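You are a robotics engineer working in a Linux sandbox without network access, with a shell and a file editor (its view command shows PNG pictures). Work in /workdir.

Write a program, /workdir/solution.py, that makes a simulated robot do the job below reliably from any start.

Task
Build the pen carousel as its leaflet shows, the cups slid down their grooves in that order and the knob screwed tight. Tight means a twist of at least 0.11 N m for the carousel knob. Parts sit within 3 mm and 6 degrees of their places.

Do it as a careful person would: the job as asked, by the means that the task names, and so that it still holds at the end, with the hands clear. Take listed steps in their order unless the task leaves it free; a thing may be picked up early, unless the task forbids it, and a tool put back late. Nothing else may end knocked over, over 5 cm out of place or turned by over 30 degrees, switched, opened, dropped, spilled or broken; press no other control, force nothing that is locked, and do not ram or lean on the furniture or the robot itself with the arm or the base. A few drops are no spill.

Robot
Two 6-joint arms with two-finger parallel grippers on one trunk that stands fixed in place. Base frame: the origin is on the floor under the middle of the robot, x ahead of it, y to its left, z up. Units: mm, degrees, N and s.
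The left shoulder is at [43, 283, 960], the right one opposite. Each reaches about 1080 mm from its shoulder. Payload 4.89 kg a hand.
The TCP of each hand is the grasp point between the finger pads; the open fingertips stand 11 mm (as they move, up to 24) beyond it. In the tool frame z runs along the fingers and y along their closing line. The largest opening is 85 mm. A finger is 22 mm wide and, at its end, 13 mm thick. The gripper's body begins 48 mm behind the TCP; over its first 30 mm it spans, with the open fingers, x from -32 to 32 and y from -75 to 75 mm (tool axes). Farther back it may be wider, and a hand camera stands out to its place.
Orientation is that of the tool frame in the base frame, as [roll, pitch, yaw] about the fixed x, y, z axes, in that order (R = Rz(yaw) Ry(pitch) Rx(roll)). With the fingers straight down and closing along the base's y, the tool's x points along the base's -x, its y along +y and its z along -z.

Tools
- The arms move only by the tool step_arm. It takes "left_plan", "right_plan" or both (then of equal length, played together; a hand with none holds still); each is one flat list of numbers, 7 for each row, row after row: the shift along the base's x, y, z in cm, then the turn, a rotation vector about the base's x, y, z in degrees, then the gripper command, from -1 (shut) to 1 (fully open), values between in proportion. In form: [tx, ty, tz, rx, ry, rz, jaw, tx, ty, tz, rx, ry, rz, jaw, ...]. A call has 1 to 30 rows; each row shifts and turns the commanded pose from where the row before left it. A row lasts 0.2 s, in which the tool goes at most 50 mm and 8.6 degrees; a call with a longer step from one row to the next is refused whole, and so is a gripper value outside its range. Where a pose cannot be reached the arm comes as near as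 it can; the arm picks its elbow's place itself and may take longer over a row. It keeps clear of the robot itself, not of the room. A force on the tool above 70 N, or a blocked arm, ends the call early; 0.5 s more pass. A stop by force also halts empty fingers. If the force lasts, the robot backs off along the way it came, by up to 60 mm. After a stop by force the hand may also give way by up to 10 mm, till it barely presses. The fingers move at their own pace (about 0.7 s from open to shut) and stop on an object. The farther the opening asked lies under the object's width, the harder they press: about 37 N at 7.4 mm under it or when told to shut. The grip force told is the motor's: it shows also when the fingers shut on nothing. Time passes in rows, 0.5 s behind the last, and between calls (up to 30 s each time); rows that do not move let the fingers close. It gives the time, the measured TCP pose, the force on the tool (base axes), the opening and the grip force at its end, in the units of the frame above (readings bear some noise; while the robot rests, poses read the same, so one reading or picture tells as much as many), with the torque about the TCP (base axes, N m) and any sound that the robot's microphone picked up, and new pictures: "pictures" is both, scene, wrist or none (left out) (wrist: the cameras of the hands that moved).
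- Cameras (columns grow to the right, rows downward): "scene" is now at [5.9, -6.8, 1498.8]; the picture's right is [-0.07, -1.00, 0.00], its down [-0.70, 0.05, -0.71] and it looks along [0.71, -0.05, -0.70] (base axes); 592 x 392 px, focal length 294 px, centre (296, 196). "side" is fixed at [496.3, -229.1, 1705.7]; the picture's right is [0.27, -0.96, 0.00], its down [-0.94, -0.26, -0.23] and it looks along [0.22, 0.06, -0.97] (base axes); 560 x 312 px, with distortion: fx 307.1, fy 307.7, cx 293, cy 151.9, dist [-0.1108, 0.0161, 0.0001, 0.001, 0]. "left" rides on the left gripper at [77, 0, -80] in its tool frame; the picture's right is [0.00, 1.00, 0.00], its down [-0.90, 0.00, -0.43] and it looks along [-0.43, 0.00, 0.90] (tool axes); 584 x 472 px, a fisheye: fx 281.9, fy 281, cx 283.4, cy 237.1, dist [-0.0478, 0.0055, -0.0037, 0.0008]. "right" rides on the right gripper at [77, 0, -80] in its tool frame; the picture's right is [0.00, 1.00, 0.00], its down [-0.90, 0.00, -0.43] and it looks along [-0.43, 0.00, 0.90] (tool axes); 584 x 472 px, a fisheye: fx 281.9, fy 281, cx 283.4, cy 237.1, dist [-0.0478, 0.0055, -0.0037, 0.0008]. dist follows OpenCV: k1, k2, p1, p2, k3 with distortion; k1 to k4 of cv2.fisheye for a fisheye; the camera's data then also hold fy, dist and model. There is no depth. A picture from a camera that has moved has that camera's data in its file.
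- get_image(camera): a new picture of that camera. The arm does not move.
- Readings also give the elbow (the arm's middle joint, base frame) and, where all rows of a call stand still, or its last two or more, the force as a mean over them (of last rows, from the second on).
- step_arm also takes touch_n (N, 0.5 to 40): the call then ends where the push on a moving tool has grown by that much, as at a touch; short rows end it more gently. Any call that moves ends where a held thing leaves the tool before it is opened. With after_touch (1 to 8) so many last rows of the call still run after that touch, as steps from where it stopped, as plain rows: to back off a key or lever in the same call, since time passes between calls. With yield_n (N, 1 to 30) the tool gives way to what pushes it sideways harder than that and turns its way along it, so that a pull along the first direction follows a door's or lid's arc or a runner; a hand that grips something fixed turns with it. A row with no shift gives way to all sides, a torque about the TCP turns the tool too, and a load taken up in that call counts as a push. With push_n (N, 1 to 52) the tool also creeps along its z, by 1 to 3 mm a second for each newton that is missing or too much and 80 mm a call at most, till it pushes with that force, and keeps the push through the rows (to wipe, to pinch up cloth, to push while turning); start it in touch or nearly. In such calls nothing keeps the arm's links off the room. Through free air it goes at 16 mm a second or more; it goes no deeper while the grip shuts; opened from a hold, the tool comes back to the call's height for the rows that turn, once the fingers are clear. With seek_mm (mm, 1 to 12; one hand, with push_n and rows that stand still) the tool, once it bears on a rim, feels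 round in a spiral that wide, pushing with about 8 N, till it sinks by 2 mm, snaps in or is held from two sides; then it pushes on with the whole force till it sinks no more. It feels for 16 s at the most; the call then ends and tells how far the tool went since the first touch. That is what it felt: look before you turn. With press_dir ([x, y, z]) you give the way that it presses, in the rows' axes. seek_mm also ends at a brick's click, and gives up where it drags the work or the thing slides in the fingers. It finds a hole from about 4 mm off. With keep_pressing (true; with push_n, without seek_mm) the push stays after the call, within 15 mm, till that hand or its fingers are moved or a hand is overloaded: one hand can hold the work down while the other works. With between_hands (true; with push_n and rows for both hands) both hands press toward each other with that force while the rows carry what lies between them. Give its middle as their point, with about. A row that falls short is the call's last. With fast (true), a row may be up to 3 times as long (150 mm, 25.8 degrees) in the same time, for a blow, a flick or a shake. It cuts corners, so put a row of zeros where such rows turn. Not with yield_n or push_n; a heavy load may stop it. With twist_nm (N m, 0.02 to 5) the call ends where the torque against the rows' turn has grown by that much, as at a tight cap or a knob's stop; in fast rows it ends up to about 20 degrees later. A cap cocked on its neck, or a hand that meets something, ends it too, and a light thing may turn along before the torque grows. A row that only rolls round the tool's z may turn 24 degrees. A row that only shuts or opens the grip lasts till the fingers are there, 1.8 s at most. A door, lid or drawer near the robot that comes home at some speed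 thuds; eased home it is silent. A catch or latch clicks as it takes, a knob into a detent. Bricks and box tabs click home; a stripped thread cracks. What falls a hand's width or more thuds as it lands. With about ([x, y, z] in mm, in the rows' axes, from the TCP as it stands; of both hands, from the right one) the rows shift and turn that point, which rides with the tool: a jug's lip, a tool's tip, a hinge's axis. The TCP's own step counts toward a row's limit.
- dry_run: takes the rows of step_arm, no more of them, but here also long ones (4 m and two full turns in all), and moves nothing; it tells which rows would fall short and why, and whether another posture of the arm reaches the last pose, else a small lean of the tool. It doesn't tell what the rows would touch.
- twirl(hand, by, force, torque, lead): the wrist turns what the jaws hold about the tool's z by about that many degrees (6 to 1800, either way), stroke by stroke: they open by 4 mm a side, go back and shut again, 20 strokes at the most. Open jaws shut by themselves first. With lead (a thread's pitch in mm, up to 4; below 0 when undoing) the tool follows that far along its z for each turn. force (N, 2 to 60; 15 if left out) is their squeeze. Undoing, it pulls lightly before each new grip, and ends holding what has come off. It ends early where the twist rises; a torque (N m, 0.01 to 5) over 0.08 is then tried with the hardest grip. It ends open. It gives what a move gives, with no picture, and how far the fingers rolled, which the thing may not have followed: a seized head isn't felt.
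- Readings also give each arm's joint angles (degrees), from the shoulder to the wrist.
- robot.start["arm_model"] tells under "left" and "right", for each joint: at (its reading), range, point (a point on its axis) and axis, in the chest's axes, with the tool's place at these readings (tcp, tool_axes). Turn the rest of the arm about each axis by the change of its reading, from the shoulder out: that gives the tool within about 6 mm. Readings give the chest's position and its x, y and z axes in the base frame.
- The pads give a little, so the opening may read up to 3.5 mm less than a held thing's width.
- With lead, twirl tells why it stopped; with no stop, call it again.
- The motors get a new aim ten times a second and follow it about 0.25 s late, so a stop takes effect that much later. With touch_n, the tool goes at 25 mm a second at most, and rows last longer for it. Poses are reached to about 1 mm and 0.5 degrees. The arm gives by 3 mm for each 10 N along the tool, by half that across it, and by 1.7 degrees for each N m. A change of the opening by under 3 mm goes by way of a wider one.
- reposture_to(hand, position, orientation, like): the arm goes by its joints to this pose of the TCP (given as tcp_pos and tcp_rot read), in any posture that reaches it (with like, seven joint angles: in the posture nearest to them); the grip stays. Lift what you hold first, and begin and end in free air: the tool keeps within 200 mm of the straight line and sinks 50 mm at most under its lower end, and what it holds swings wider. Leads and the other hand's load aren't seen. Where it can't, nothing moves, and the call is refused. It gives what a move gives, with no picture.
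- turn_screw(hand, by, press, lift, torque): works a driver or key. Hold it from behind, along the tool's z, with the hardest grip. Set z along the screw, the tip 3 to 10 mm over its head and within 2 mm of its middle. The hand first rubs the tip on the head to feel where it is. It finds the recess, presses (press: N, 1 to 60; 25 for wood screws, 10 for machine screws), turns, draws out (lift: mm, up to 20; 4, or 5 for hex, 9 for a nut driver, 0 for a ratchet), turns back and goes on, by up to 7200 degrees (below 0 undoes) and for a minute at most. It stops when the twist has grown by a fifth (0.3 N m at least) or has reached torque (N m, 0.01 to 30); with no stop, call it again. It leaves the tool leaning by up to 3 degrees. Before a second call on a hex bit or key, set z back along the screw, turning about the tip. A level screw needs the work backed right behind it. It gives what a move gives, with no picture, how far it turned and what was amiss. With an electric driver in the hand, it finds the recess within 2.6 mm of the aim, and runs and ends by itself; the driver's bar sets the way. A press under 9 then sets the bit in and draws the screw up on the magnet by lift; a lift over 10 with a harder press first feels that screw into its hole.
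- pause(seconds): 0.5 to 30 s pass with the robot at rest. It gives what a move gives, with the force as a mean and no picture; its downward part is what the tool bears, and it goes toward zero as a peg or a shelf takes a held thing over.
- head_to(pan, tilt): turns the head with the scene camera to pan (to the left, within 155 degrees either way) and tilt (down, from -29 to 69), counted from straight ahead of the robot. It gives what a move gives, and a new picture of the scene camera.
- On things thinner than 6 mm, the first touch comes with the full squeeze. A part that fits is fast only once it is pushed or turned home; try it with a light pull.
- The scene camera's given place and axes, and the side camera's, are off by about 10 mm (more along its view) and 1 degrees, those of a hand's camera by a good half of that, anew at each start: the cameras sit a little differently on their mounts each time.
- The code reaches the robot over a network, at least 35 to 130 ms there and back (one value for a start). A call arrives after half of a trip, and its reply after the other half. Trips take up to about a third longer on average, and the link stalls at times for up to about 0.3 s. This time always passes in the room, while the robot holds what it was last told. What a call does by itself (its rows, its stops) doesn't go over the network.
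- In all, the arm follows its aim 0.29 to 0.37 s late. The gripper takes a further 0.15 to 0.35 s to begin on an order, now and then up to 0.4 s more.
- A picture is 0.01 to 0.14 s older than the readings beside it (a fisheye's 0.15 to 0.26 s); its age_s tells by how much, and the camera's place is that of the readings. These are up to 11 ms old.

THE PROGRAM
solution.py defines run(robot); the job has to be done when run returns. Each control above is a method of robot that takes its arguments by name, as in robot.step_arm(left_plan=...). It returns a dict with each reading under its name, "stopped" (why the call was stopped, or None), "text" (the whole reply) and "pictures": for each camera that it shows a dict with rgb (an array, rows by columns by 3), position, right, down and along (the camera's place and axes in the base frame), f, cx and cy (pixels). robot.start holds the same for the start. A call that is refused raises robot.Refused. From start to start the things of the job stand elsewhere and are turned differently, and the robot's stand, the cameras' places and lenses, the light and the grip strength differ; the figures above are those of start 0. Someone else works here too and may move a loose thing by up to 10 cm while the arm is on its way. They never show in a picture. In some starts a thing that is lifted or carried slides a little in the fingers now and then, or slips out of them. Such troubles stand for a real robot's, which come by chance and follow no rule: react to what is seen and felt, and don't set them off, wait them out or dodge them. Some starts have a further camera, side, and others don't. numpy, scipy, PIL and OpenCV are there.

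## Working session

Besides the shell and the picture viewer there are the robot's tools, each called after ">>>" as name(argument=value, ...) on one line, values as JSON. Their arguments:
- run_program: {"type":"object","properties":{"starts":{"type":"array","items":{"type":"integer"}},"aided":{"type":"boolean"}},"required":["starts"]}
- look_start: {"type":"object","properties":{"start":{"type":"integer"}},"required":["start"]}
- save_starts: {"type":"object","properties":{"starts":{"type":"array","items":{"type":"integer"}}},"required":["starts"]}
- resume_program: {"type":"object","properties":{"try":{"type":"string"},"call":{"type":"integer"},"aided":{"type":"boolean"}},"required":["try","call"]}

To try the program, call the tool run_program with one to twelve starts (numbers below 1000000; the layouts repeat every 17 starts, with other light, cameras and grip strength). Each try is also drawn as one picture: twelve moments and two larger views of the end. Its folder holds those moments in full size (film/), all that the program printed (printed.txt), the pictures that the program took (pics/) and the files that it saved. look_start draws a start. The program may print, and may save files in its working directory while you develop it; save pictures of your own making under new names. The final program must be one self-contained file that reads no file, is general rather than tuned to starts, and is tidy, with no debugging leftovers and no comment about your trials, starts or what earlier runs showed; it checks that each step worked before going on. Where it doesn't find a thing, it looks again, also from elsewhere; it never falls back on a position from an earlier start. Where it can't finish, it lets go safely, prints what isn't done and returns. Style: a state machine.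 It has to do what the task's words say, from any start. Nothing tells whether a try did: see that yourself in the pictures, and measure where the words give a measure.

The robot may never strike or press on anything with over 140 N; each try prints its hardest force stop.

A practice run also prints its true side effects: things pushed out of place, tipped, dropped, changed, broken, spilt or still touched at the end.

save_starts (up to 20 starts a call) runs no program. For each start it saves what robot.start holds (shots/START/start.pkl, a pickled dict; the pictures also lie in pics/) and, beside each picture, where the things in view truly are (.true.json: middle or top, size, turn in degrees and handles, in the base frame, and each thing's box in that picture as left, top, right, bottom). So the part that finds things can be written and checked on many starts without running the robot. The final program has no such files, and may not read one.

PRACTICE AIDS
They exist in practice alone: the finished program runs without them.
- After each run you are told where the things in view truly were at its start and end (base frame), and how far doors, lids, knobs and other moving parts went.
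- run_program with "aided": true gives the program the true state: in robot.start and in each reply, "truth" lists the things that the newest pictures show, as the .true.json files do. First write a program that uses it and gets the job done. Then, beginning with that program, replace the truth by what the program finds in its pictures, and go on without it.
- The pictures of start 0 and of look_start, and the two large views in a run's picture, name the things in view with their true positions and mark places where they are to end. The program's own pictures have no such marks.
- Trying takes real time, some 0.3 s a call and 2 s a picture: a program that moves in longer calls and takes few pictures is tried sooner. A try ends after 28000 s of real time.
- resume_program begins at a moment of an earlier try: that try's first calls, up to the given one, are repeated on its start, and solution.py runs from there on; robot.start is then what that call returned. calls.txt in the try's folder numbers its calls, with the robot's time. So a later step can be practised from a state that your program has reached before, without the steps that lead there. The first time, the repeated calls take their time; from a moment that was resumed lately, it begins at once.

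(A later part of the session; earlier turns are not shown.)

>>> run_program(starts=[3,6,8,12,14,15,16,10], aided=true)

```text
start 3: the program ran to its end; ended at 628 s after 274 calls; force stops 0; side effects: none; picture: runs/020_start3/film.png
truly, at the start (base frame, mm): carousel foot middle [730.0, -60.0, 805.0], turned -90.0 degrees; bearing ring middle [650.0, 62.0, 734.0], turned -102.0 degrees; carousel turntable middle [794.0, 136.0, 786.0], turned -87.0 degrees; red pen cup middle [745.0, -305.0, 780.0], turned 29.0 degrees; yellow pen cup middle [736.0, -195.0, 774.0], turned -98.0 degrees; teal pen cup middle [848.0, -152.0, 768.0], turned -10.0 degrees; blue pen cup middle [647.0, -297.0, 762.0], turned -112.0 degrees; carousel knob middle [850.0, -27.0, 743.0], turned -13.0 degrees; teal washi tape roll middle [670.0, 300.0, 742.0], turned -90.0 degrees; yellow washi tape roll middle [780.0, 305.0, 737.0], turned -90.0 degrees; tape stand middle [710.0, 430.0, 761.0], turned -90.0 degrees
truly, at the end (base frame, mm): carousel foot middle [730.0, -60.0, 805.0], turned -90.0 degrees; bearing ring middle [730.0, -60.0, 750.0], turned -77.0 degrees; carousel turntable middle [730.0, -60.0, 811.0], turned 135.0 degrees; red pen cup middle [765.0, -27.0, 810.0], turned 45.0 degrees; yellow pen cup middle [697.0, -26.0, 804.0], turned 135.0 degrees; teal pen cup middle [696.0, -94.0, 798.0], turned -135.0 degrees; blue pen cup middle [764.0, -95.0, 792.0], turned -45.0 degrees; carousel knob middle [730.0, -60.0, 881.0], turned -26.0 degrees; tape spindle middle [730.0, 570.0, 783.0], turned -90.0 degrees; tape stand middle [710.0, 430.0, 761.0], turned -90.0 degrees; teal washi tape roll middle [670.0, 300.0, 742.0], turned -90.0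 degrees
built 7 t 628.4

start 6: the program ran to its end; ended at 663 s after 289 calls; force stops 0; side effects: none; picture: runs/020_start6/film.png
truly, at the start (base frame, mm): carousel foot middle [842.0, -115.0, 805.0], turned -90.0 degrees; bearing ring middle [726.0, 42.0, 734.0], turned 86.0 degrees; carousel turntable middle [918.0, 68.0, 786.0], turned -85.0 degrees; red pen cup middle [791.0, -375.0, 780.0], turned 133.0 degrees; yellow pen cup middle [712.0, -117.0, 774.0], turned -172.0 degrees; teal pen cup middle [895.0, -256.0, 768.0], turned -159.0 degrees; blue pen cup middle [800.0, -254.0, 762.0], turned -111.0 degrees; carousel knob middle [797.0, 118.0, 743.0], turned 96.0 degrees; teal washi tape roll middle [770.0, 250.0, 742.0], turned -90.0 degrees
truly, at the end (base frame, mm): carousel foot middle [830.0, -139.0, 805.0], turned 114.0 degrees; bearing ring middle [830.0, -139.0, 750.0], turned -35.0 degrees; carousel turntable middle [830.0, -140.0, 811.0], turned -141.0 degrees; red pen cup middle [867.0, -109.0, 810.0], turned 40.0 degrees; yellow pen cup middle [799.0, -103.0, 804.0], turned 129.0 degrees; teal pen cup middle [793.0, -171.0, 798.0], turned -141.0 degrees; blue pen cup middle [861.0, -177.0, 792.0], turned -49.0 degrees; carousel knob middle [830.0, -139.0, 881.0], turned -21.0 degrees
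built 7 t 662.6

start 8: the program ran to its end; ended at 756 s after 350 calls; force stops 0; side effects: none; picture: runs/020_start8/film.png
truly, at the start (base frame, mm): carousel foot middle [839.0, -121.0, 805.0], turned 56.0 degrees; bearing ring middle [636.0, -55.0, 734.0], turned 85.0 degrees; carousel turntable middle [841.0, 130.0, 786.0], turned -180.0 degrees; red pen cup middle [800.0, -279.0, 780.0], turned -41.0 degrees; yellow pen cup middle [664.0, -208.0, 774.0], turned -49.0 degrees; teal pen cup middle [900.0, -453.0, 768.0], turned 68.0 degrees; blue pen cup middle [744.0, -417.0, 762.0], turned -102.0 degrees; carousel knob middle [625.0, 52.0, 743.0], turned 110.0 degrees; teal washi tape roll middle [670.0, 250.0, 742.0], turned -90.0 degrees; yellow washi tape roll middle [780.0, 255.0, 737.0], turned -90.0 degrees; tape stand middle [710.0, 380.0, 761.0], turned -90.0 degrees; pink washi tape roll middle [860.0, 340.0, 737.0], turned -90.0 degrees; tape spindle middle [730.0, 520.0, 783.0], turned -90.0 degrees; blue washi tape roll middle [860.0, 425.0, 740.0], turned -90.0 degrees
truly, at the end (base frame, mm): carousel foot middle [816.0, -103.0, 805.0], turned -108.0 degrees; bearing ring middle [816.0, -104.0, 750.0], turned 76.0 degrees; carousel turntable middle [816.0, -103.0, 811.0], turned -104.0 degrees; red pen cup middle [827.0, -57.0, 810.0], turned 76.0 degrees; yellow pen cup middle [769.0, -92.0, 804.0], turned 166.0 degrees; teal pen cup middle [805.0, -151.0, 798.0], turned -104.0 degrees; blue pen cup middle [863.0, -115.0, 792.0], turned -13.0 degrees; carousel knob middle [816.0, -103.0, 881.0], turned -59.0 degrees; tape spindle middle [730.0, 520.0, 783.0], turned -90.0 degrees; tape stand middle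 [710.0, 380.0, 761.0], turned -90.0 degrees
built 7 t 756.5

start 12: the program ran to its end; ended at 360 s after 228 calls; force stops 0; side effects: none; picture: runs/020_start12/film.png
truly, at the start (base frame, mm): carousel foot middle [730.0, -60.0, 805.0], turned -90.0 degrees; bearing ring middle [906.0, -113.0, 734.0], turned -145.0 degrees; carousel turntable middle [841.0, 122.0, 786.0], turned -91.0 degrees; red pen cup middle [652.0, -367.0, 780.0], turned 61.0 degrees; yellow pen cup middle [660.0, -226.0, 774.0], turned -62.0 degrees; teal pen cup middle [855.0, -203.0, 768.0], turned -77.0 degrees; blue pen cup middle [737.0, -398.0, 762.0], turned 9.0 degrees; carousel knob middle [625.0, 6.0, 743.0], turned 180.0 degrees; teal washi tape roll middle [670.0, 300.0, 742.0], turned -90.0 degrees; yellow washi tape roll middle [780.0, 305.0, 737.0], turned -90.0 degrees; tape stand middle [710.0, 430.0, 761.0], turned -90.0 degrees
truly, at the end (base frame, mm): carousel foot middle [768.0, 27.0, 805.0], turned 119.0 degrees; bearing ring middle [768.0, 27.0, 750.0], turned -169.0 degrees; carousel turntable middle [768.0, 27.0, 811.0], turned 90.0 degrees; red pen cup middle [830.0, -148.0, 755.0], turned 139.0 degrees; yellow pen cup middle [660.0, -221.0, 774.0], turned -55.0 degrees; teal pen cup middle [813.0, -283.0, 768.0], turned 1.0 degrees; blue pen cup middle [737.0, -398.0, 762.0], turned 9.0 degrees; carousel knob middle [625.0, 6.0, 743.0], turned 180.0 degrees; tape spindle middle [730.0, 570.0, 783.0], turned -90.0 degrees; tape stand middle [710.0, 430.0, 761.0], turned -90.0 degrees; teal washi tape roll middle [670.0, 300.0, 742.0], turned -90.0 degrees
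built 2 t 359.6

start 14: the program ran to its end; ended at 610 s after 262 calls; force stops 0; side effects: none; picture: runs/020_start14/film.png
truly, at the start (base frame, mm): carousel foot middle [743.0, -62.0, 805.0], turned 2.0 degrees; bearing ring middle [665.0, 204.0, 734.0], turned -91.0 degrees; carousel turntable middle [815.0, 135.0, 786.0], turned -70.0 degrees; red pen cup middle [895.0, -30.0, 780.0], turned 17.0 degrees; yellow pen cup middle [737.0, -224.0, 774.0], turned 43.0 degrees; teal pen cup middle [878.0, -159.0, 768.0], turned -161.0 degrees; blue pen cup middle [721.0, -306.0, 762.0], turned -7.0 degrees; carousel knob middle [603.0, 41.0, 743.0], turned 115.0 degrees; teal washi tape roll middle [670.0, 300.0, 742.0], turned -90.0 degrees; yellow washi tape roll middle [780.0, 305.0, 737.0], turned -90.0 degrees; tape stand middle [710.0, 430.0, 761.0], turned -90.0 degrees
truly, at the end (base frame, mm): carousel foot middle [743.0, -63.0, 805.0], turned -14.0 degrees; bearing ring middle [743.0, -63.0, 750.0], turned -127.0 degrees; carousel turntable middle [743.0, -62.0, 811.0], turned 60.0 degrees; red pen cup middle [768.0, -21.0, 810.0], turned 60.0 degrees; yellow pen cup middle [702.0, -38.0, 804.0], turned 150.0 degrees; teal pen cup middle [719.0, -104.0, 798.0], turned -120.0 degrees; blue pen cup middle [785.0, -87.0, 792.0], turned -31.0 degrees; carousel knob middle [743.0, -63.0, 881.0], turned -58.0 degrees; tape spindle middle [730.0, 570.0, 783.0], turned -90.0 degrees; tape stand middle [710.0, 430.0, 761.0], turned -90.0 degrees; teal washi tape roll middle [670.0, 300.0, 742.0], turned -90.0 degrees
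built 7 t 609.6

start 15: the program ran to its end; ended at 743 s after 342 calls; force stops 0; side effects: none; picture: runs/020_start15/film.png
truly, at the start (base frame, mm): carousel foot middle [889.0, -59.0, 805.0], turned 93.0 degrees; bearing ring middle [719.0, -61.0, 734.0], turned 63.0 degrees; carousel turntable middle [907.0, 149.0, 786.0], turned -75.0 degrees; red pen cup middle [991.0, -202.0, 780.0], turned 123.0 degrees; yellow pen cup middle [739.0, 39.0, 774.0], turned 69.0 degrees; teal pen cup middle [780.0, -186.0, 768.0], turned 33.0 degrees; blue pen cup middle [746.0, -331.0, 762.0], turned 108.0 degrees; carousel knob middle [750.0, 109.0, 743.0], turned -175.0 degrees; teal washi tape roll middle [770.0, 300.0, 742.0], turned -90.0 degrees; tape stand middle [810.0, 430.0, 761.0], turned -90.0 degrees; yellow washi tape roll middle [880.0, 305.0, 737.0], turned -90.0 degrees; tape spindle middle [830.0, 570.0, 783.0], turned -90.0 degrees; pink washi tape roll middle [960.0, 390.0, 737.0], turned -90.0 degrees
truly, at the end (base frame, mm): carousel foot middle [827.0, -129.0, 805.0], turned -56.0 degrees; bearing ring middle [827.0, -129.0, 750.0], turned -76.0 degrees; carousel turntable middle [827.0, -129.0, 811.0], turned -46.0 degrees; red pen cup middle [860.0, -164.0, 810.0], turned -46.0 degrees; yellow pen cup middle [862.0, -96.0, 804.0], turned 44.0 degrees; teal pen cup middle [793.0, -95.0, 798.0], turned 134.0 degrees; blue pen cup middle [792.0, -162.0, 792.0], turned -136.0 degrees; carousel knob middle [827.0, -129.0, 881.0], turned -77.0 degrees
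built 7 t 742.6

start 16: the program ran to its end; ended at 647 s after 279 calls; force stops 0; side effects: none; picture: runs/020_start16/film.png
truly, at the start (base frame, mm): carousel foot middle [749.0, -197.0, 805.0], turned -95.0 degrees; bearing ring middle [922.0, -201.0, 734.0], turned 134.0 degrees; carousel turntable middle [846.0, 67.0, 786.0], turned 3.0 degrees; red pen cup middle [781.0, -416.0, 780.0], turned 122.0 degrees; yellow pen cup middle [912.0, -308.0, 774.0], turned -6.0 degrees; teal pen cup middle [670.0, 2.0, 768.0], turned 81.0 degrees; blue pen cup middle [692.0, -325.0, 762.0], turned -59.0 degrees; carousel knob middle [695.0, 115.0, 743.0], turned 147.0 degrees; teal washi tape roll middle [720.0, 200.0, 742.0], turned -90.0 degrees; tape stand middle [760.0, 330.0, 761.0], turned -90.0 degrees; yellow washi tape roll middle [830.0, 205.0, 737.0], turned -90.0 degrees
truly, at the end (base frame, mm): carousel foot middle [749.0, -197.0, 805.0], turned -95.0 degrees; bearing ring middle [749.0, -198.0, 750.0], turned -5.0 degrees; carousel turntable middle [749.0, -198.0, 811.0], turned 16.0 degrees; red pen cup middle [763.0, -245.0, 810.0], turned -73.0 degrees; yellow pen cup middle [796.0, -183.0, 804.0], turned 17.0 degrees; teal pen cup middle [735.0, -151.0, 798.0], turned 106.0 degrees; blue pen cup middle [703.0, -211.0, 792.0], turned -164.0 degrees; carousel knob middle [749.0, -197.0, 881.0], turned -148.0 degrees; tape spindle middle [780.0, 470.0, 783.0], turned -90.0 degrees
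built 7 t 646.9

start 10: the program ran to its end; ended at 651 s after 285 calls; force stops 0; side effects: none; picture: runs/020_start10/film.png
truly, at the start (base frame, mm): carousel foot middle [845.0, -143.0, 805.0], turned -67.0 degrees; bearing ring middle [637.0, 21.0, 734.0], turned 153.0 degrees; carousel turntable middle [782.0, 84.0, 786.0], turned -74.0 degrees; red pen cup middle [837.0, -307.0, 780.0], turned -60.0 degrees; yellow pen cup middle [627.0, 129.0, 774.0], turned 10.0 degrees; teal pen cup middle [674.0, -198.0, 768.0], turned 72.0 degrees; blue pen cup middle [691.0, -302.0, 762.0], turned 156.0 degrees; carousel knob middle [640.0, 223.0, 743.0], turned -158.0 degrees; teal washi tape roll middle [670.0, 300.0, 742.0], turned -90.0 degrees; yellow washi tape roll middle [780.0, 305.0, 737.0], turned -90.0 degrees; tape stand middle [710.0, 430.0, 761.0], turned -90.0 degrees
truly, at the end (base frame, mm): carousel foot middle [845.0, -143.0, 805.0], turned -68.0 degrees; bearing ring middle [845.0, -143.0, 750.0], turned -91.0 degrees; carousel turntable middle [846.0, -144.0, 811.0], turned -119.0 degrees; red pen cup middle [888.0, -167.0, 810.0], turned -29.0 degrees; yellow pen cup middle [868.0, -101.0, 804.0], turned 61.0 degrees; teal pen cup middle [804.0, -120.0, 798.0], turned 151.0 degrees; blue pen cup middle [823.0, -186.0, 792.0], turned -119.0 degrees; carousel knob middle [845.0, -143.0, 881.0], turned -82.0 degrees; tape spindle middle [730.0, 570.0, 783.0], turned -90.0 degrees; tape stand middle [710.0, 430.0, 761.0], turned -90.0 degrees; teal washi tape roll middle [670.0, 300.0, 742.0], turned -90.0 degrees
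built 7 t 651.3
```

```bash
cd /workdir; python3 dev/judge.py 020
```

```text
== 020_start3 END t=628 calls 
   0 plan right knob mounts=False cost 47 lean 0->0 roll 12->-13 from [850. -27. 730.] to [ 816. -248.  730.] cpu 11.7
   probes ring:7.5 turn:7.2 red:7.2 yell:7.6 teal:6.7 blue:5.9 knob:6.3 examine 0
== 020_start6 END t=663 calls 
   0 plan right foot mounts=False cost 21 lean 0->0 roll -117->94 from [ 842. -115.  729.] to [ 828. -140.  729.] cpu 1.2
   87 plan left turntable mounts=True cost 86 lean 22->22 roll 35->-2 from [918.  68. 729.] to [ 830. -139.  754.] cpu 2.6
   probes ring:7.2 turn:7.6 red:6.1 yell:5.4 teal:6.3 blue:5.7 knob:2.4 examine 3
== 020_start8 END t=756 calls 
   55 # 57 ['heard: thud']
   55 carry: stopped in row 12 (right hand): the held thing left the tool; the commanded pose is now the measured one
   84 plan right turntable mounts=True cost 76 lean 22->22 roll -130->119 from [841. 130. 730.] to [ 838. -121.  754.] cpu 2.6
   117 plan right foot mounts=False cost 23 lean 0->0 roll 107->-42 from [ 839. -121.  730.] to [ 828. -128.  730.] cpu 1.3
   132 carry: stopped in row 3 (right hand): the held thing left the tool; the commanded pose is now the measured one
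   136 plan right foot mounts=False cost 23 lean 0->0 roll 92->-60 from [ 839. -121.  730.] to [ 816. -104.  730.] cpu 1.0
   274 seated blue cup False [0.81 0.6 ] [ 0.11 -0.07  0.74 -0.06 -0.44 -0.  ]
   274 plan right blue cup mounts=True cost 27 lean 1->3 roll -13->-13 from [ 871. -103.  762.] to [ 868. -104.  760.] cpu 0.1
   probes ring:7.1 turn:8.2 red:6.8 yell:6.0 teal:6.3 blue:5.8 blue:5.5 knob:1.9 examine 4
== 020_start10 END t=651 calls 
   56 # 58 ['heard: thud']
   56 mate: stopped in row 3 (right hand): the held thing left the tool; the commanded pose is now the measured one
   probes ring: ring:6.8 turn:7.8 red:7.3 yell:6.8 teal:5.7 blue:6.1 knob:2.8 examine 1
== 020_start12 END t=360 calls 
   111 carry: stopped in row 11 (right hand): the held thing left the tool; the commanded pose is now the measured one
   121 plan right teal cup mounts=False cost 16 lean 0->0 roll -82->-0 from [ 856. -205.  730.] to [ 816. -284.  730.] cpu 1.0
   145 plan right foot mounts=False cost 23 lean 0->0 roll 41->-114 from [731. -60. 730.] to [768.  28. 730.] cpu 1.6
   166 choose: there is no way to handle the red cup
   182 seated red cup False [0.82 0.89] [ 0.03  0.11  2.25 -0.77  0.18 -0.84]
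   182 choose: there is no way to handle the red cup
   188 seated red cup False [0.82 0.9 ] [ 0.04  0.1   2.54 -0.69  0.25  0.04]
   188 choose: there is no way to handle the red cup
   191 seated red cup False [0.83 0.89] [-0.    0.13 -3.   -0.84 -0.01  0.94]
   191 choose: there is no way to handle the red cup
   194 seated red cup False [0.83 0.9 ] [ 0.    0.14 -2.98 -0.89  0.02  1.57]
   194 choose: there is no way to handle the red cup
   197 seated red cup False [0.83 0.89] [-0.01  0.13 -3.5  -0.88 -0.12 -0.19]
   197 choose: there is no way to handle the red cup
   200 seated red cup False [0.83 0.89] [ 0.02  0.14 -2.72 -0.92  0.11  1.09]
   200 choose: there is no way to handle the red cup
   203 seated red cup False [0.83 0.9 ] [-0.06  0.13 -3.11 -0.92 -0.46 -0.75]
   203 choose: there is no way to handle the red cup
   206 seated red cup False [0.83 0.89] [-0.03  0.13 -3.17 -0.92 -0.24 -0.15]
   206 choose: there is no way to handle the red cup
   209 seated red cup False [0.84 0.89] [-0.03  0.14 -2.88 -0.95 -0.27  1.14]
   209 choose: there is no way to handle the red cup
   212 seated red cup False [0.85 0.9 ] [-0.04  0.14 -2.65 -0.94 -0.32  0.93]
   212 choose: there is no way to handle the red cup
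   215 seated red cup False [0.85 0.9 ] [-0.04  0.13 -2.4  -0.97 -0.31 -0.92]
   215 choose: there is no way to handle the red cup
   221 seated red cup False [0.86 0.89] [-0.02  0.13 -3.05 -0.91 -0.21 -0.08]
   221 choose: there is no way to handle the red cup
   224 seated red cup False [0.86 0.89] [-0.02  0.14 -2.92 -1.   -0.14 -0.57]
   224 choose: there is no way to handle the red cup
   224 Not done: the red cup is not in its place.
   probes ring:6.7 turn:6.5 examine 3
== 020_start14 END t=610 calls 
   100 plan right red cup mounts=True cost 43 lean 12->12 roll 1->54 from [898. -29. 730.] to [758. -13. 759.] cpu 0.2
   probes ring:6.9 turn:7.4 red:6.3 yell:7.1 teal:6.3 blue:6.6 knob:2.9 examine 1
== 020_start15 END t=743 calls 
   0 plan right teal cup mounts=False cost 58 lean 0->0 roll 26->1 from [ 783. -184.  730.] to [ 819. -296.  730.] cpu 2.5
   60 plan right foot mounts=False cost 45 lean 12->12 roll -118->89 from [889. -59. 730.] to [ 828. -128.  730.] cpu 1.6
   108 plan left turntable mounts=True cost 82 lean 22->22 roll 94->145 from [907. 150. 730.] to [ 827. -129.  754.] cpu 2.5
   148 plan right red cup mounts=True cost 111 lean 45->45 roll 113->112 from [ 989. -199.  729.] to [792. -92. 760.] cpu 0.2
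   181 seated red cup False [0.43 0.71] [ 0.08 -0.01 -1.02  0.36  0.69  1.54]
   181 plan right red cup mounts=True cost 12 lean 1->1 roll 119->-55 from [788. -84. 756.] to [ 862. -166.  759.] cpu 0.1
   probes ring:9.0 turn:5.8 red:6.9 red:6.6 yell:7.1 teal:6.2 blue:4.5 knob:2.2 examine 3
== 020_start16 END t=647 calls 
   70 plan right turntable mounts=True cost 54 lean 12->12 roll -139->-109 from [847.  67. 730.] to [ 749. -197.  755.] cpu 3.8
   194 plan right blue cup mounts=True cost 61 lean 12->12 roll 129->10 from [ 693. -327.  730.] to [ 701. -212.  761.] cpu 0.2
   probes ring:7.2 turn:7.1 red:5.0 yell:5.0 teal:6.3 blue:5.2 knob:2.3 examine 3
```

View /workdir/runs/020_start12/film.png

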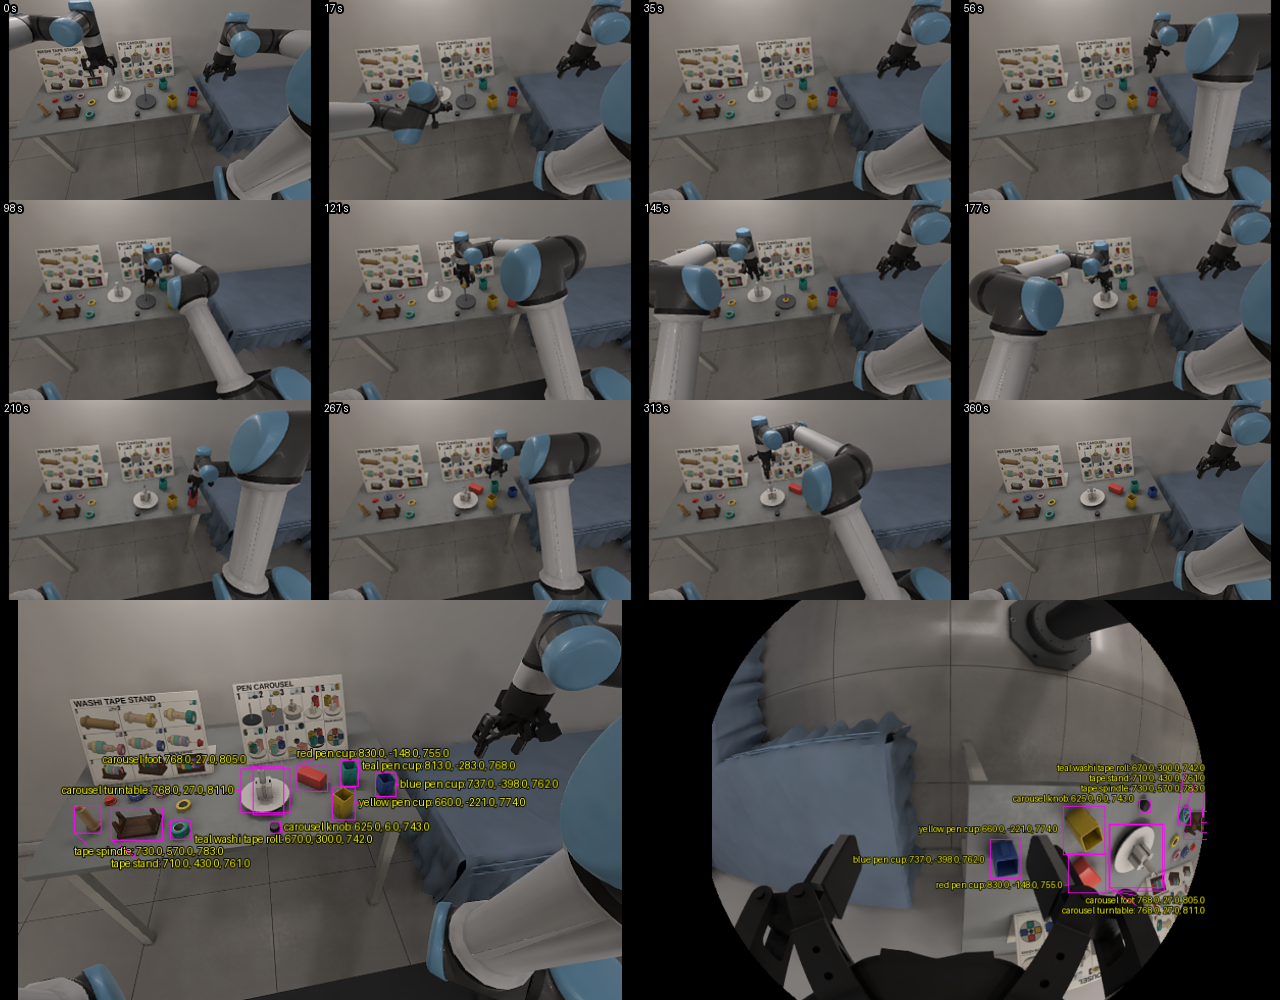

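```bash
cd /workdir && awk '/^\[9[0-9] /{p=1} p' runs/020_start12/trace.txt | grep -v "step_arm" | cut -c1-200 | head -64
```

```text
[91 t=170] slide left turntable
[95 t=181] seek left ['turntable']
   seated turntable True [0.74 0.63] [-0.03  0.01  0.29 -0.04  0.06  0.04]
The turntable is in its place.
[97 t=182] examine left []
   track red cup True [0.86 0.82] [ 653.29 -363.39  729.35] ERR [-0.1  1.1 -0.6] yaw 2.5 tilt 0.2/0 [ 0.6 -0.8 -1.2 -1.8 -2.  -3.1 -3.  -2.7]
   plan right red cup mounts=True cost 11 lean 0->0 roll 71->39 from [ 653. -363.  729.] to [757. -16. 759.] cpu 0.1
[103 t=197] approach right red cup
   track red cup True [0.8  0.84] [ 653.   -363.97  729.16] ERR [-0.4  0.4 -0.8] yaw 0.5 tilt 0.1/0 [ 1.  -0.8 -1.2 -1.8 -2.2 -3.5 -3.2 -3. ]
[108 t=203] take right red cup
[111 t=210] carry right red cup
carry: stopped in row 11 (right hand): the held thing left the tool; the commanded pose is now the measured one
[113 t=215] recover right red cup
[115 t=218] seek right ['red cup']
   seated red cup False [0.08 0.  ] [-0.55  0.05  0.81  0.81  0.48 -2.32]
   track red cup False [-0.15  0.08] [ 749.38 -167.68  833.46] ERR [-82.3 -22.5 128.4] yaw -79.0 tilt 0.3/90 [ 1.  -0.8 -1.2 -1.8 -2.2 -3.5 -3.2 -3. ]
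   locate red cup True [ 795.1  -183.26  755.56] tilt 90 ERR [0.6 0.1 0.4] yaw -0.7 tilt 90.3/90 [ 0.5  0.  -0.5 -0.4 -0.1 -0.4 -0.6  0. ]
[117 t=219] examine right []
   track red cup True [0.78 0.85] [ 795.03 -184.51  754.14] ERR [ 0.2 -0.9 -0.7] yaw -0.2 tilt 89.8/90 [ 0.5  0.  -0.9 -0.8 -0.2 -0.7 -1.3 -0. ]
[121 t=226] examine right []
   track red cup True [0.8  0.92] [ 794.18 -184.98  754.19] ERR [-0.7 -1.2 -0.9] yaw -0.0 tilt 90.1/90 [ 1.5  0.  -0.9 -1.2 -0.3 -1.2 -1.4 -0.1]
   plan right teal cup mounts=False cost 16 lean 0->0 roll -82->-0 from [ 856. -205.  730.] to [ 816. -284.  730.] cpu 1.0
[125 t=235] approach right teal cup
   track teal cup True [0.82 0.59] [ 865.21 -211.64  729.71] ERR [-0.5  0.4 -0.3] yaw 0.1 tilt 0.2/0 [ 0.4 -1.6 -0.2 -0.1 -4.5 -5.1 -4.9 -6.6]
   plan right teal cup mounts=False cost 16 lean 0->0 roll -80->-0 from [ 865. -212.  730.] to [ 816. -284.  730.] cpu 0.8
[129 t=241] approach right teal cup
   track teal cup True [0.8  0.58] [ 865.18 -211.54  729.39] ERR [-0.5  0.4 -0.6] yaw 0.2 tilt 0.2/0 [ 0.1 -1.6 -0.2 -0.1 -5.3 -6.  -5.5 -7.5]
[132 t=244] take right teal cup
[136 t=252] carry right teal cup
[139 t=257] set_down right teal cup
   load True [0.79 0.77] at [-0.25 -0.53 76.09] step [ 0.1  -0.22 -0.78 -0.4   0.25 -0.49] w 49.8 ERR [ 0.2 -0.4 -1.8] yaw -0.3 tilt 0.4/1
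[145 t=266] seek right ['teal cup']
   track teal cup True [0.83 0.69] [ 815.48 -283.66  730.01] ERR [-0.5 -0.6  0. ] yaw -0.1 tilt 0.1/0 [ 0.4 -1.6 -0.2 -0.1 -6.  -7.  -6.2 -8.5]
   plan right foot mounts=False cost 23 lean 0->0 roll 41->-114 from [731. -60. 730.] to [768.  28. 730.] cpu 1.6
[147 t=267] approach right foot
   track foot True [0.74 0.54] [729.73 -59.32 729.87] ERR [-0.2  0.5 -0.4] yaw -0.3 tilt 0.2/0 
[152 t=274] take right foot
[158 t=282] carry right foot
[160 t=288] set_down right foot
   load True [0.73 0.59] at [ -0.44   0.66 165.41] step [ 0.96 -0.23  0.12 -0.08 -0.43  3.4 ] w 7.7 ERR [0.3 0.3 0.3] yaw -0.6 tilt 0.1/0
[166 t=297] seek right ['foot']
   track foot True [0.74 0.7 ] [768.33  26.89 729.94] ERR [ 0.4  0.1 -0.4] yaw -0.2 tilt 0.2/0 
choose: there is no way to handle the red cup
[168 t=298] recover right ['red cup']
[170 t=301] seek right ['red cup']
   seated red cup False [0.24 0.  ] [ 0.03  0.1  -0.18 -0.72  0.15 -0.33]
   track red cup True [0.8  0.84] [ 795.16 -183.99  755.6 ] ERR [-0.1  0.1  0.3] yaw 0.6 tilt 90.3/90 [ 1.5  0.  -0.9 -1.3 -0.3 -1.2 -1.4 -0.1]
choose: there is no way to handle the red cup
[172 t=302] recover right ['red cup']
[174 t=305] seek right ['red cup']
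   seated red cup False [0.19 0.  ] [-0.    0.1   1.73 -0.69 -0.05  0.09]
   track red cup True [0.81 0.88] [ 795.29 -182.7   756.19] ERR [-0.   1.4  1.7] yaw 0.6 tilt 89.4/90 [ 1.5  0.  -0.9 -1.6 -0.3 -1.4 -1.4 -0.1]
choose: there is no way to handle the red cup
[176 t=306] recover right ['red cup']
[178 t=309] seek right ['red cup']
   seated red cup False [0.21 0.  ] [ 0.07  0.1   0.75 -0.74  0.47 -0.98]
   track red cup True [0.82 0.89] [ 795.13 -183.29  755.84] ERR [-0.4  1.1  1.4] yaw 1.0 tilt 89.4/90 [ 1.5  0.  -0.9 -1.8 -0.3 -1.6 -1.3 -0.1]
choose: there is no way to handle the red cup
[180 t=310] recover right ['red cup']
[182 t=313] seek right ['red cup']
   seated red cup False [0.82 0.89] [ 0.03  0.11  2.25 -0.77  0.18 -0.84]
   track red cup True [0.83 0.89] [ 795.37 -183.61  755.53] ERR [-0.   0.6  0.9] yaw 0.7 tilt 89.6/90 [ 1.5  0.  -0.9 -2.1 -0.3 -1.8 -1.1 -0.1]
choose: there is no way to handle the red cup
[184 t=314] recover right ['red cup']
```

```bash
cd /workdir && grep -n -B12 -A4 "seated blue cup False" runs/020_start8/trace.txt | cut -c1-200; grep -n -B22 -A3 "seated red cup False" runs/020_start15/trace.txt | cut -c1-200; grep -h "seated.*True" runs/020_*/trace.txt | awk '{print $2}' | sort | uniq -c; grep -h "   table" runs/020_*/trace.txt | cut -c1-20
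```

```text
144-[252 t=435] take right blue cup
145-   # 253 step_arm 5  [743.7, -421.4, 793.0] F [-0.1, -0.2, -0.8] M [0.01, -0.03, 0.03] 
146-[256 t=442] carry right blue cup
147-   load True [0.79 0.76] at [ 0.09  0.22 63.39] step [-0.38 -0.47  0.55 -0.52 -0.16  0.04] w 49.9 ERR [0.1 0.2 0.3] yaw -0.2 tilt 1.0/1
148-   track foot True [0.82 0.55] [ 816.95 -103.63  731.11] ERR [-0.3 -0.4  0.8] yaw 0.0 tilt 0.2/0 
149-[260 t=449] mate right blue cup
150-   load True [0.74 0.64] at [ 0.18  0.25 63.34] step [-0.09  0.04  0.05 -0.02 -0.01  0.15] w 49.9 ERR [-0.4  0.3  0.4] yaw 0.4 tilt 0.3/0
151-   track foot True [0.81 0.6 ] [ 816.92 -103.41  731.15] ERR [-0.3 -0.2  0.9] yaw 0.1 tilt 0.2/0 
152-   # 271 step_arm 2.5  [869.4, -105.0, 871.7] F [0.1, 0.1, 0.3] M [-0.03, -0.02, -0.02] depth 5.8
153-[271 t=464] slide right blue cup
154-   # 272 step_arm 8  [867.6, -104.6, 823.5] F [0.5, -0.6, 2.7] M [-0.08, 0.04, 0.01] depth 53.9
155-[274 t=470] seek right ['blue cup']
156:   seated blue cup False [0.81 0.6 ] [ 0.11 -0.07  0.74 -0.06 -0.44 -0.  ]
157-   track blue cup True [0.8  0.73] [ 870.68 -103.1   762.23] ERR [1.  0.4 2. ] yaw -0.2 tilt 3.2/0 [ 1.5 -2.  -0.1 -1.1 -2.  -4.8 -3.7 -5.7]
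158-   plan right blue cup mounts=True cost 27 lean 1->3 roll -13->-13 from [ 871. -103.  762.] to [ 868. -104.  760.] cpu 0.1
159-[276 t=471] approach right blue cup
160-   track blue cup True [0.8  0.67] [ 870.14 -103.91  761.78] ERR [0.8 0.1 1.6] yaw -0.2 tilt 2.4/0 [ 1.5 -2.6 -0.1 -1.4 -2.8 -5.9 -4.5 -7.1]
68-   seated turntable True [0.68 0.88] [ 0.02  0.03  0.19  0.04 -0.05 -0.01]
69-The turntable is in its place.
70-[142 t=251] examine left []
71-   track red cup True [0.89 0.85] [ 989.33 -199.4   729.56] ERR [ 0.1  0.1 -0.4] yaw -0.0 tilt 0.2/0 [ 0.3 -0.8 -1.6 -0.4 -1.7 -2.  -2.5 -2.4]
72-[148 t=265] examine left []
73-   track red cup True [0.85 0.88] [ 988.91 -199.22  729.09] ERR [-0.5  0.3 -0.9] yaw -0.4 tilt 0.0/0 [ 0.7 -0.8 -1.6 -0.6 -2.5 -2.9 -3.2 -3.1]
74-   plan right red cup mounts=True cost 111 lean 45->45 roll 113->112 from [ 989. -199.  729.] to [792. -92. 760.] cpu 0.2
75-[154 t=283] approach right red cup
76-   track red cup True [0.83 0.75] [ 989.21 -199.29  730.  ] ERR [-0.2  0.2  0. ] yaw -0.6 tilt 0.0/0 [ 0.7 -0.8 -1.6 -0.6 -3.2 -3.6 -3.9 -3.8]
77-[159 t=290] take right red cup
78-   # 160 step_arm 5  [985.9, -193.7, 827.2] F [-0.1, 0.6, -0.1] M [0.0, 0.01, 0.0] 
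79-[164 t=298] carry right red cup
80-   load True [0.74 0.79] at [-61.85   0.02  77.55] step [ 2.38 -3.49 -2.39 -1.33 -1.2  -0.42] w 50.0 ERR [ 2.  -1.6 -2.4] yaw -0.1 tilt 2.1/0
81-   track foot True [0.71 0.71] [ 827.23 -129.02  729.95] ERR [ 0.3  0.2 -0.4] yaw 0.6 tilt 0.1/0 
82-[168 t=304] mate right red cup
83-   load True [0.7  0.75] at [-62.48   0.4   79.94] step [ 0.54 -1.13 -2.16 -1.06 -1.39 -0.18] w 50.0 ERR [ 1.  -1.8 -4.3] yaw -0.7 tilt 1.9/2
84-   track foot True [0.62 0.77] [ 827.04 -129.36  729.29] ERR [-0.  -0.3 -1. ] yaw 0.3 tilt 0.1/0 
85-   # 176 step_arm 2.5  [786.9, -85.9, 908.2] F [-0.1, -0.2, -0.1] M [0.0, 0.03, -0.01] depth 6.9
86-[176 t=316] slide right red cup
87-   # 177 step_arm 8 STOP [787.2, -84.3, 872.2] F [-2.6, 3.0, -1.7] M [0.16, 0.18, 0.0] depth 42.9
88-   # 179 step_arm 8 STOP [786.3, -84.7, 859.6] F [-1.4, 0.9, -0.6] M [0.04, 0.02, -0.03] depth 55.6
89-[181 t=325] seek right ['red cup']
90:   seated red cup False [0.43 0.71] [ 0.08 -0.01 -1.02  0.36  0.69  1.54]
91-   track red cup True [0.78 0.81] [787.54 -83.54 755.91] ERR [ 1.5  0.3 -4.1] yaw 0.8 tilt 1.1/0 [ 0.7 -0.8 -1.6 -0.6 -3.9 -4.2 -4.6 -4.5]
92-   plan right red cup mounts=True cost 12 lean 1->1 roll 119->-55 from [788. -84. 756.] to [ 862. -166.  759.] cpu 0.1
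93-[183 t=326] approach right red cup
      7 blue
      7 red
      8 ring
      7 teal
      8 turntable
      7 yellow
   table 730.0622774
   table 729.5531689
   table 729.6867714
   table 729.6095594
   table 730.2128500
   table 730.3797140
   table 729.3668938
   table 729.8079052
```

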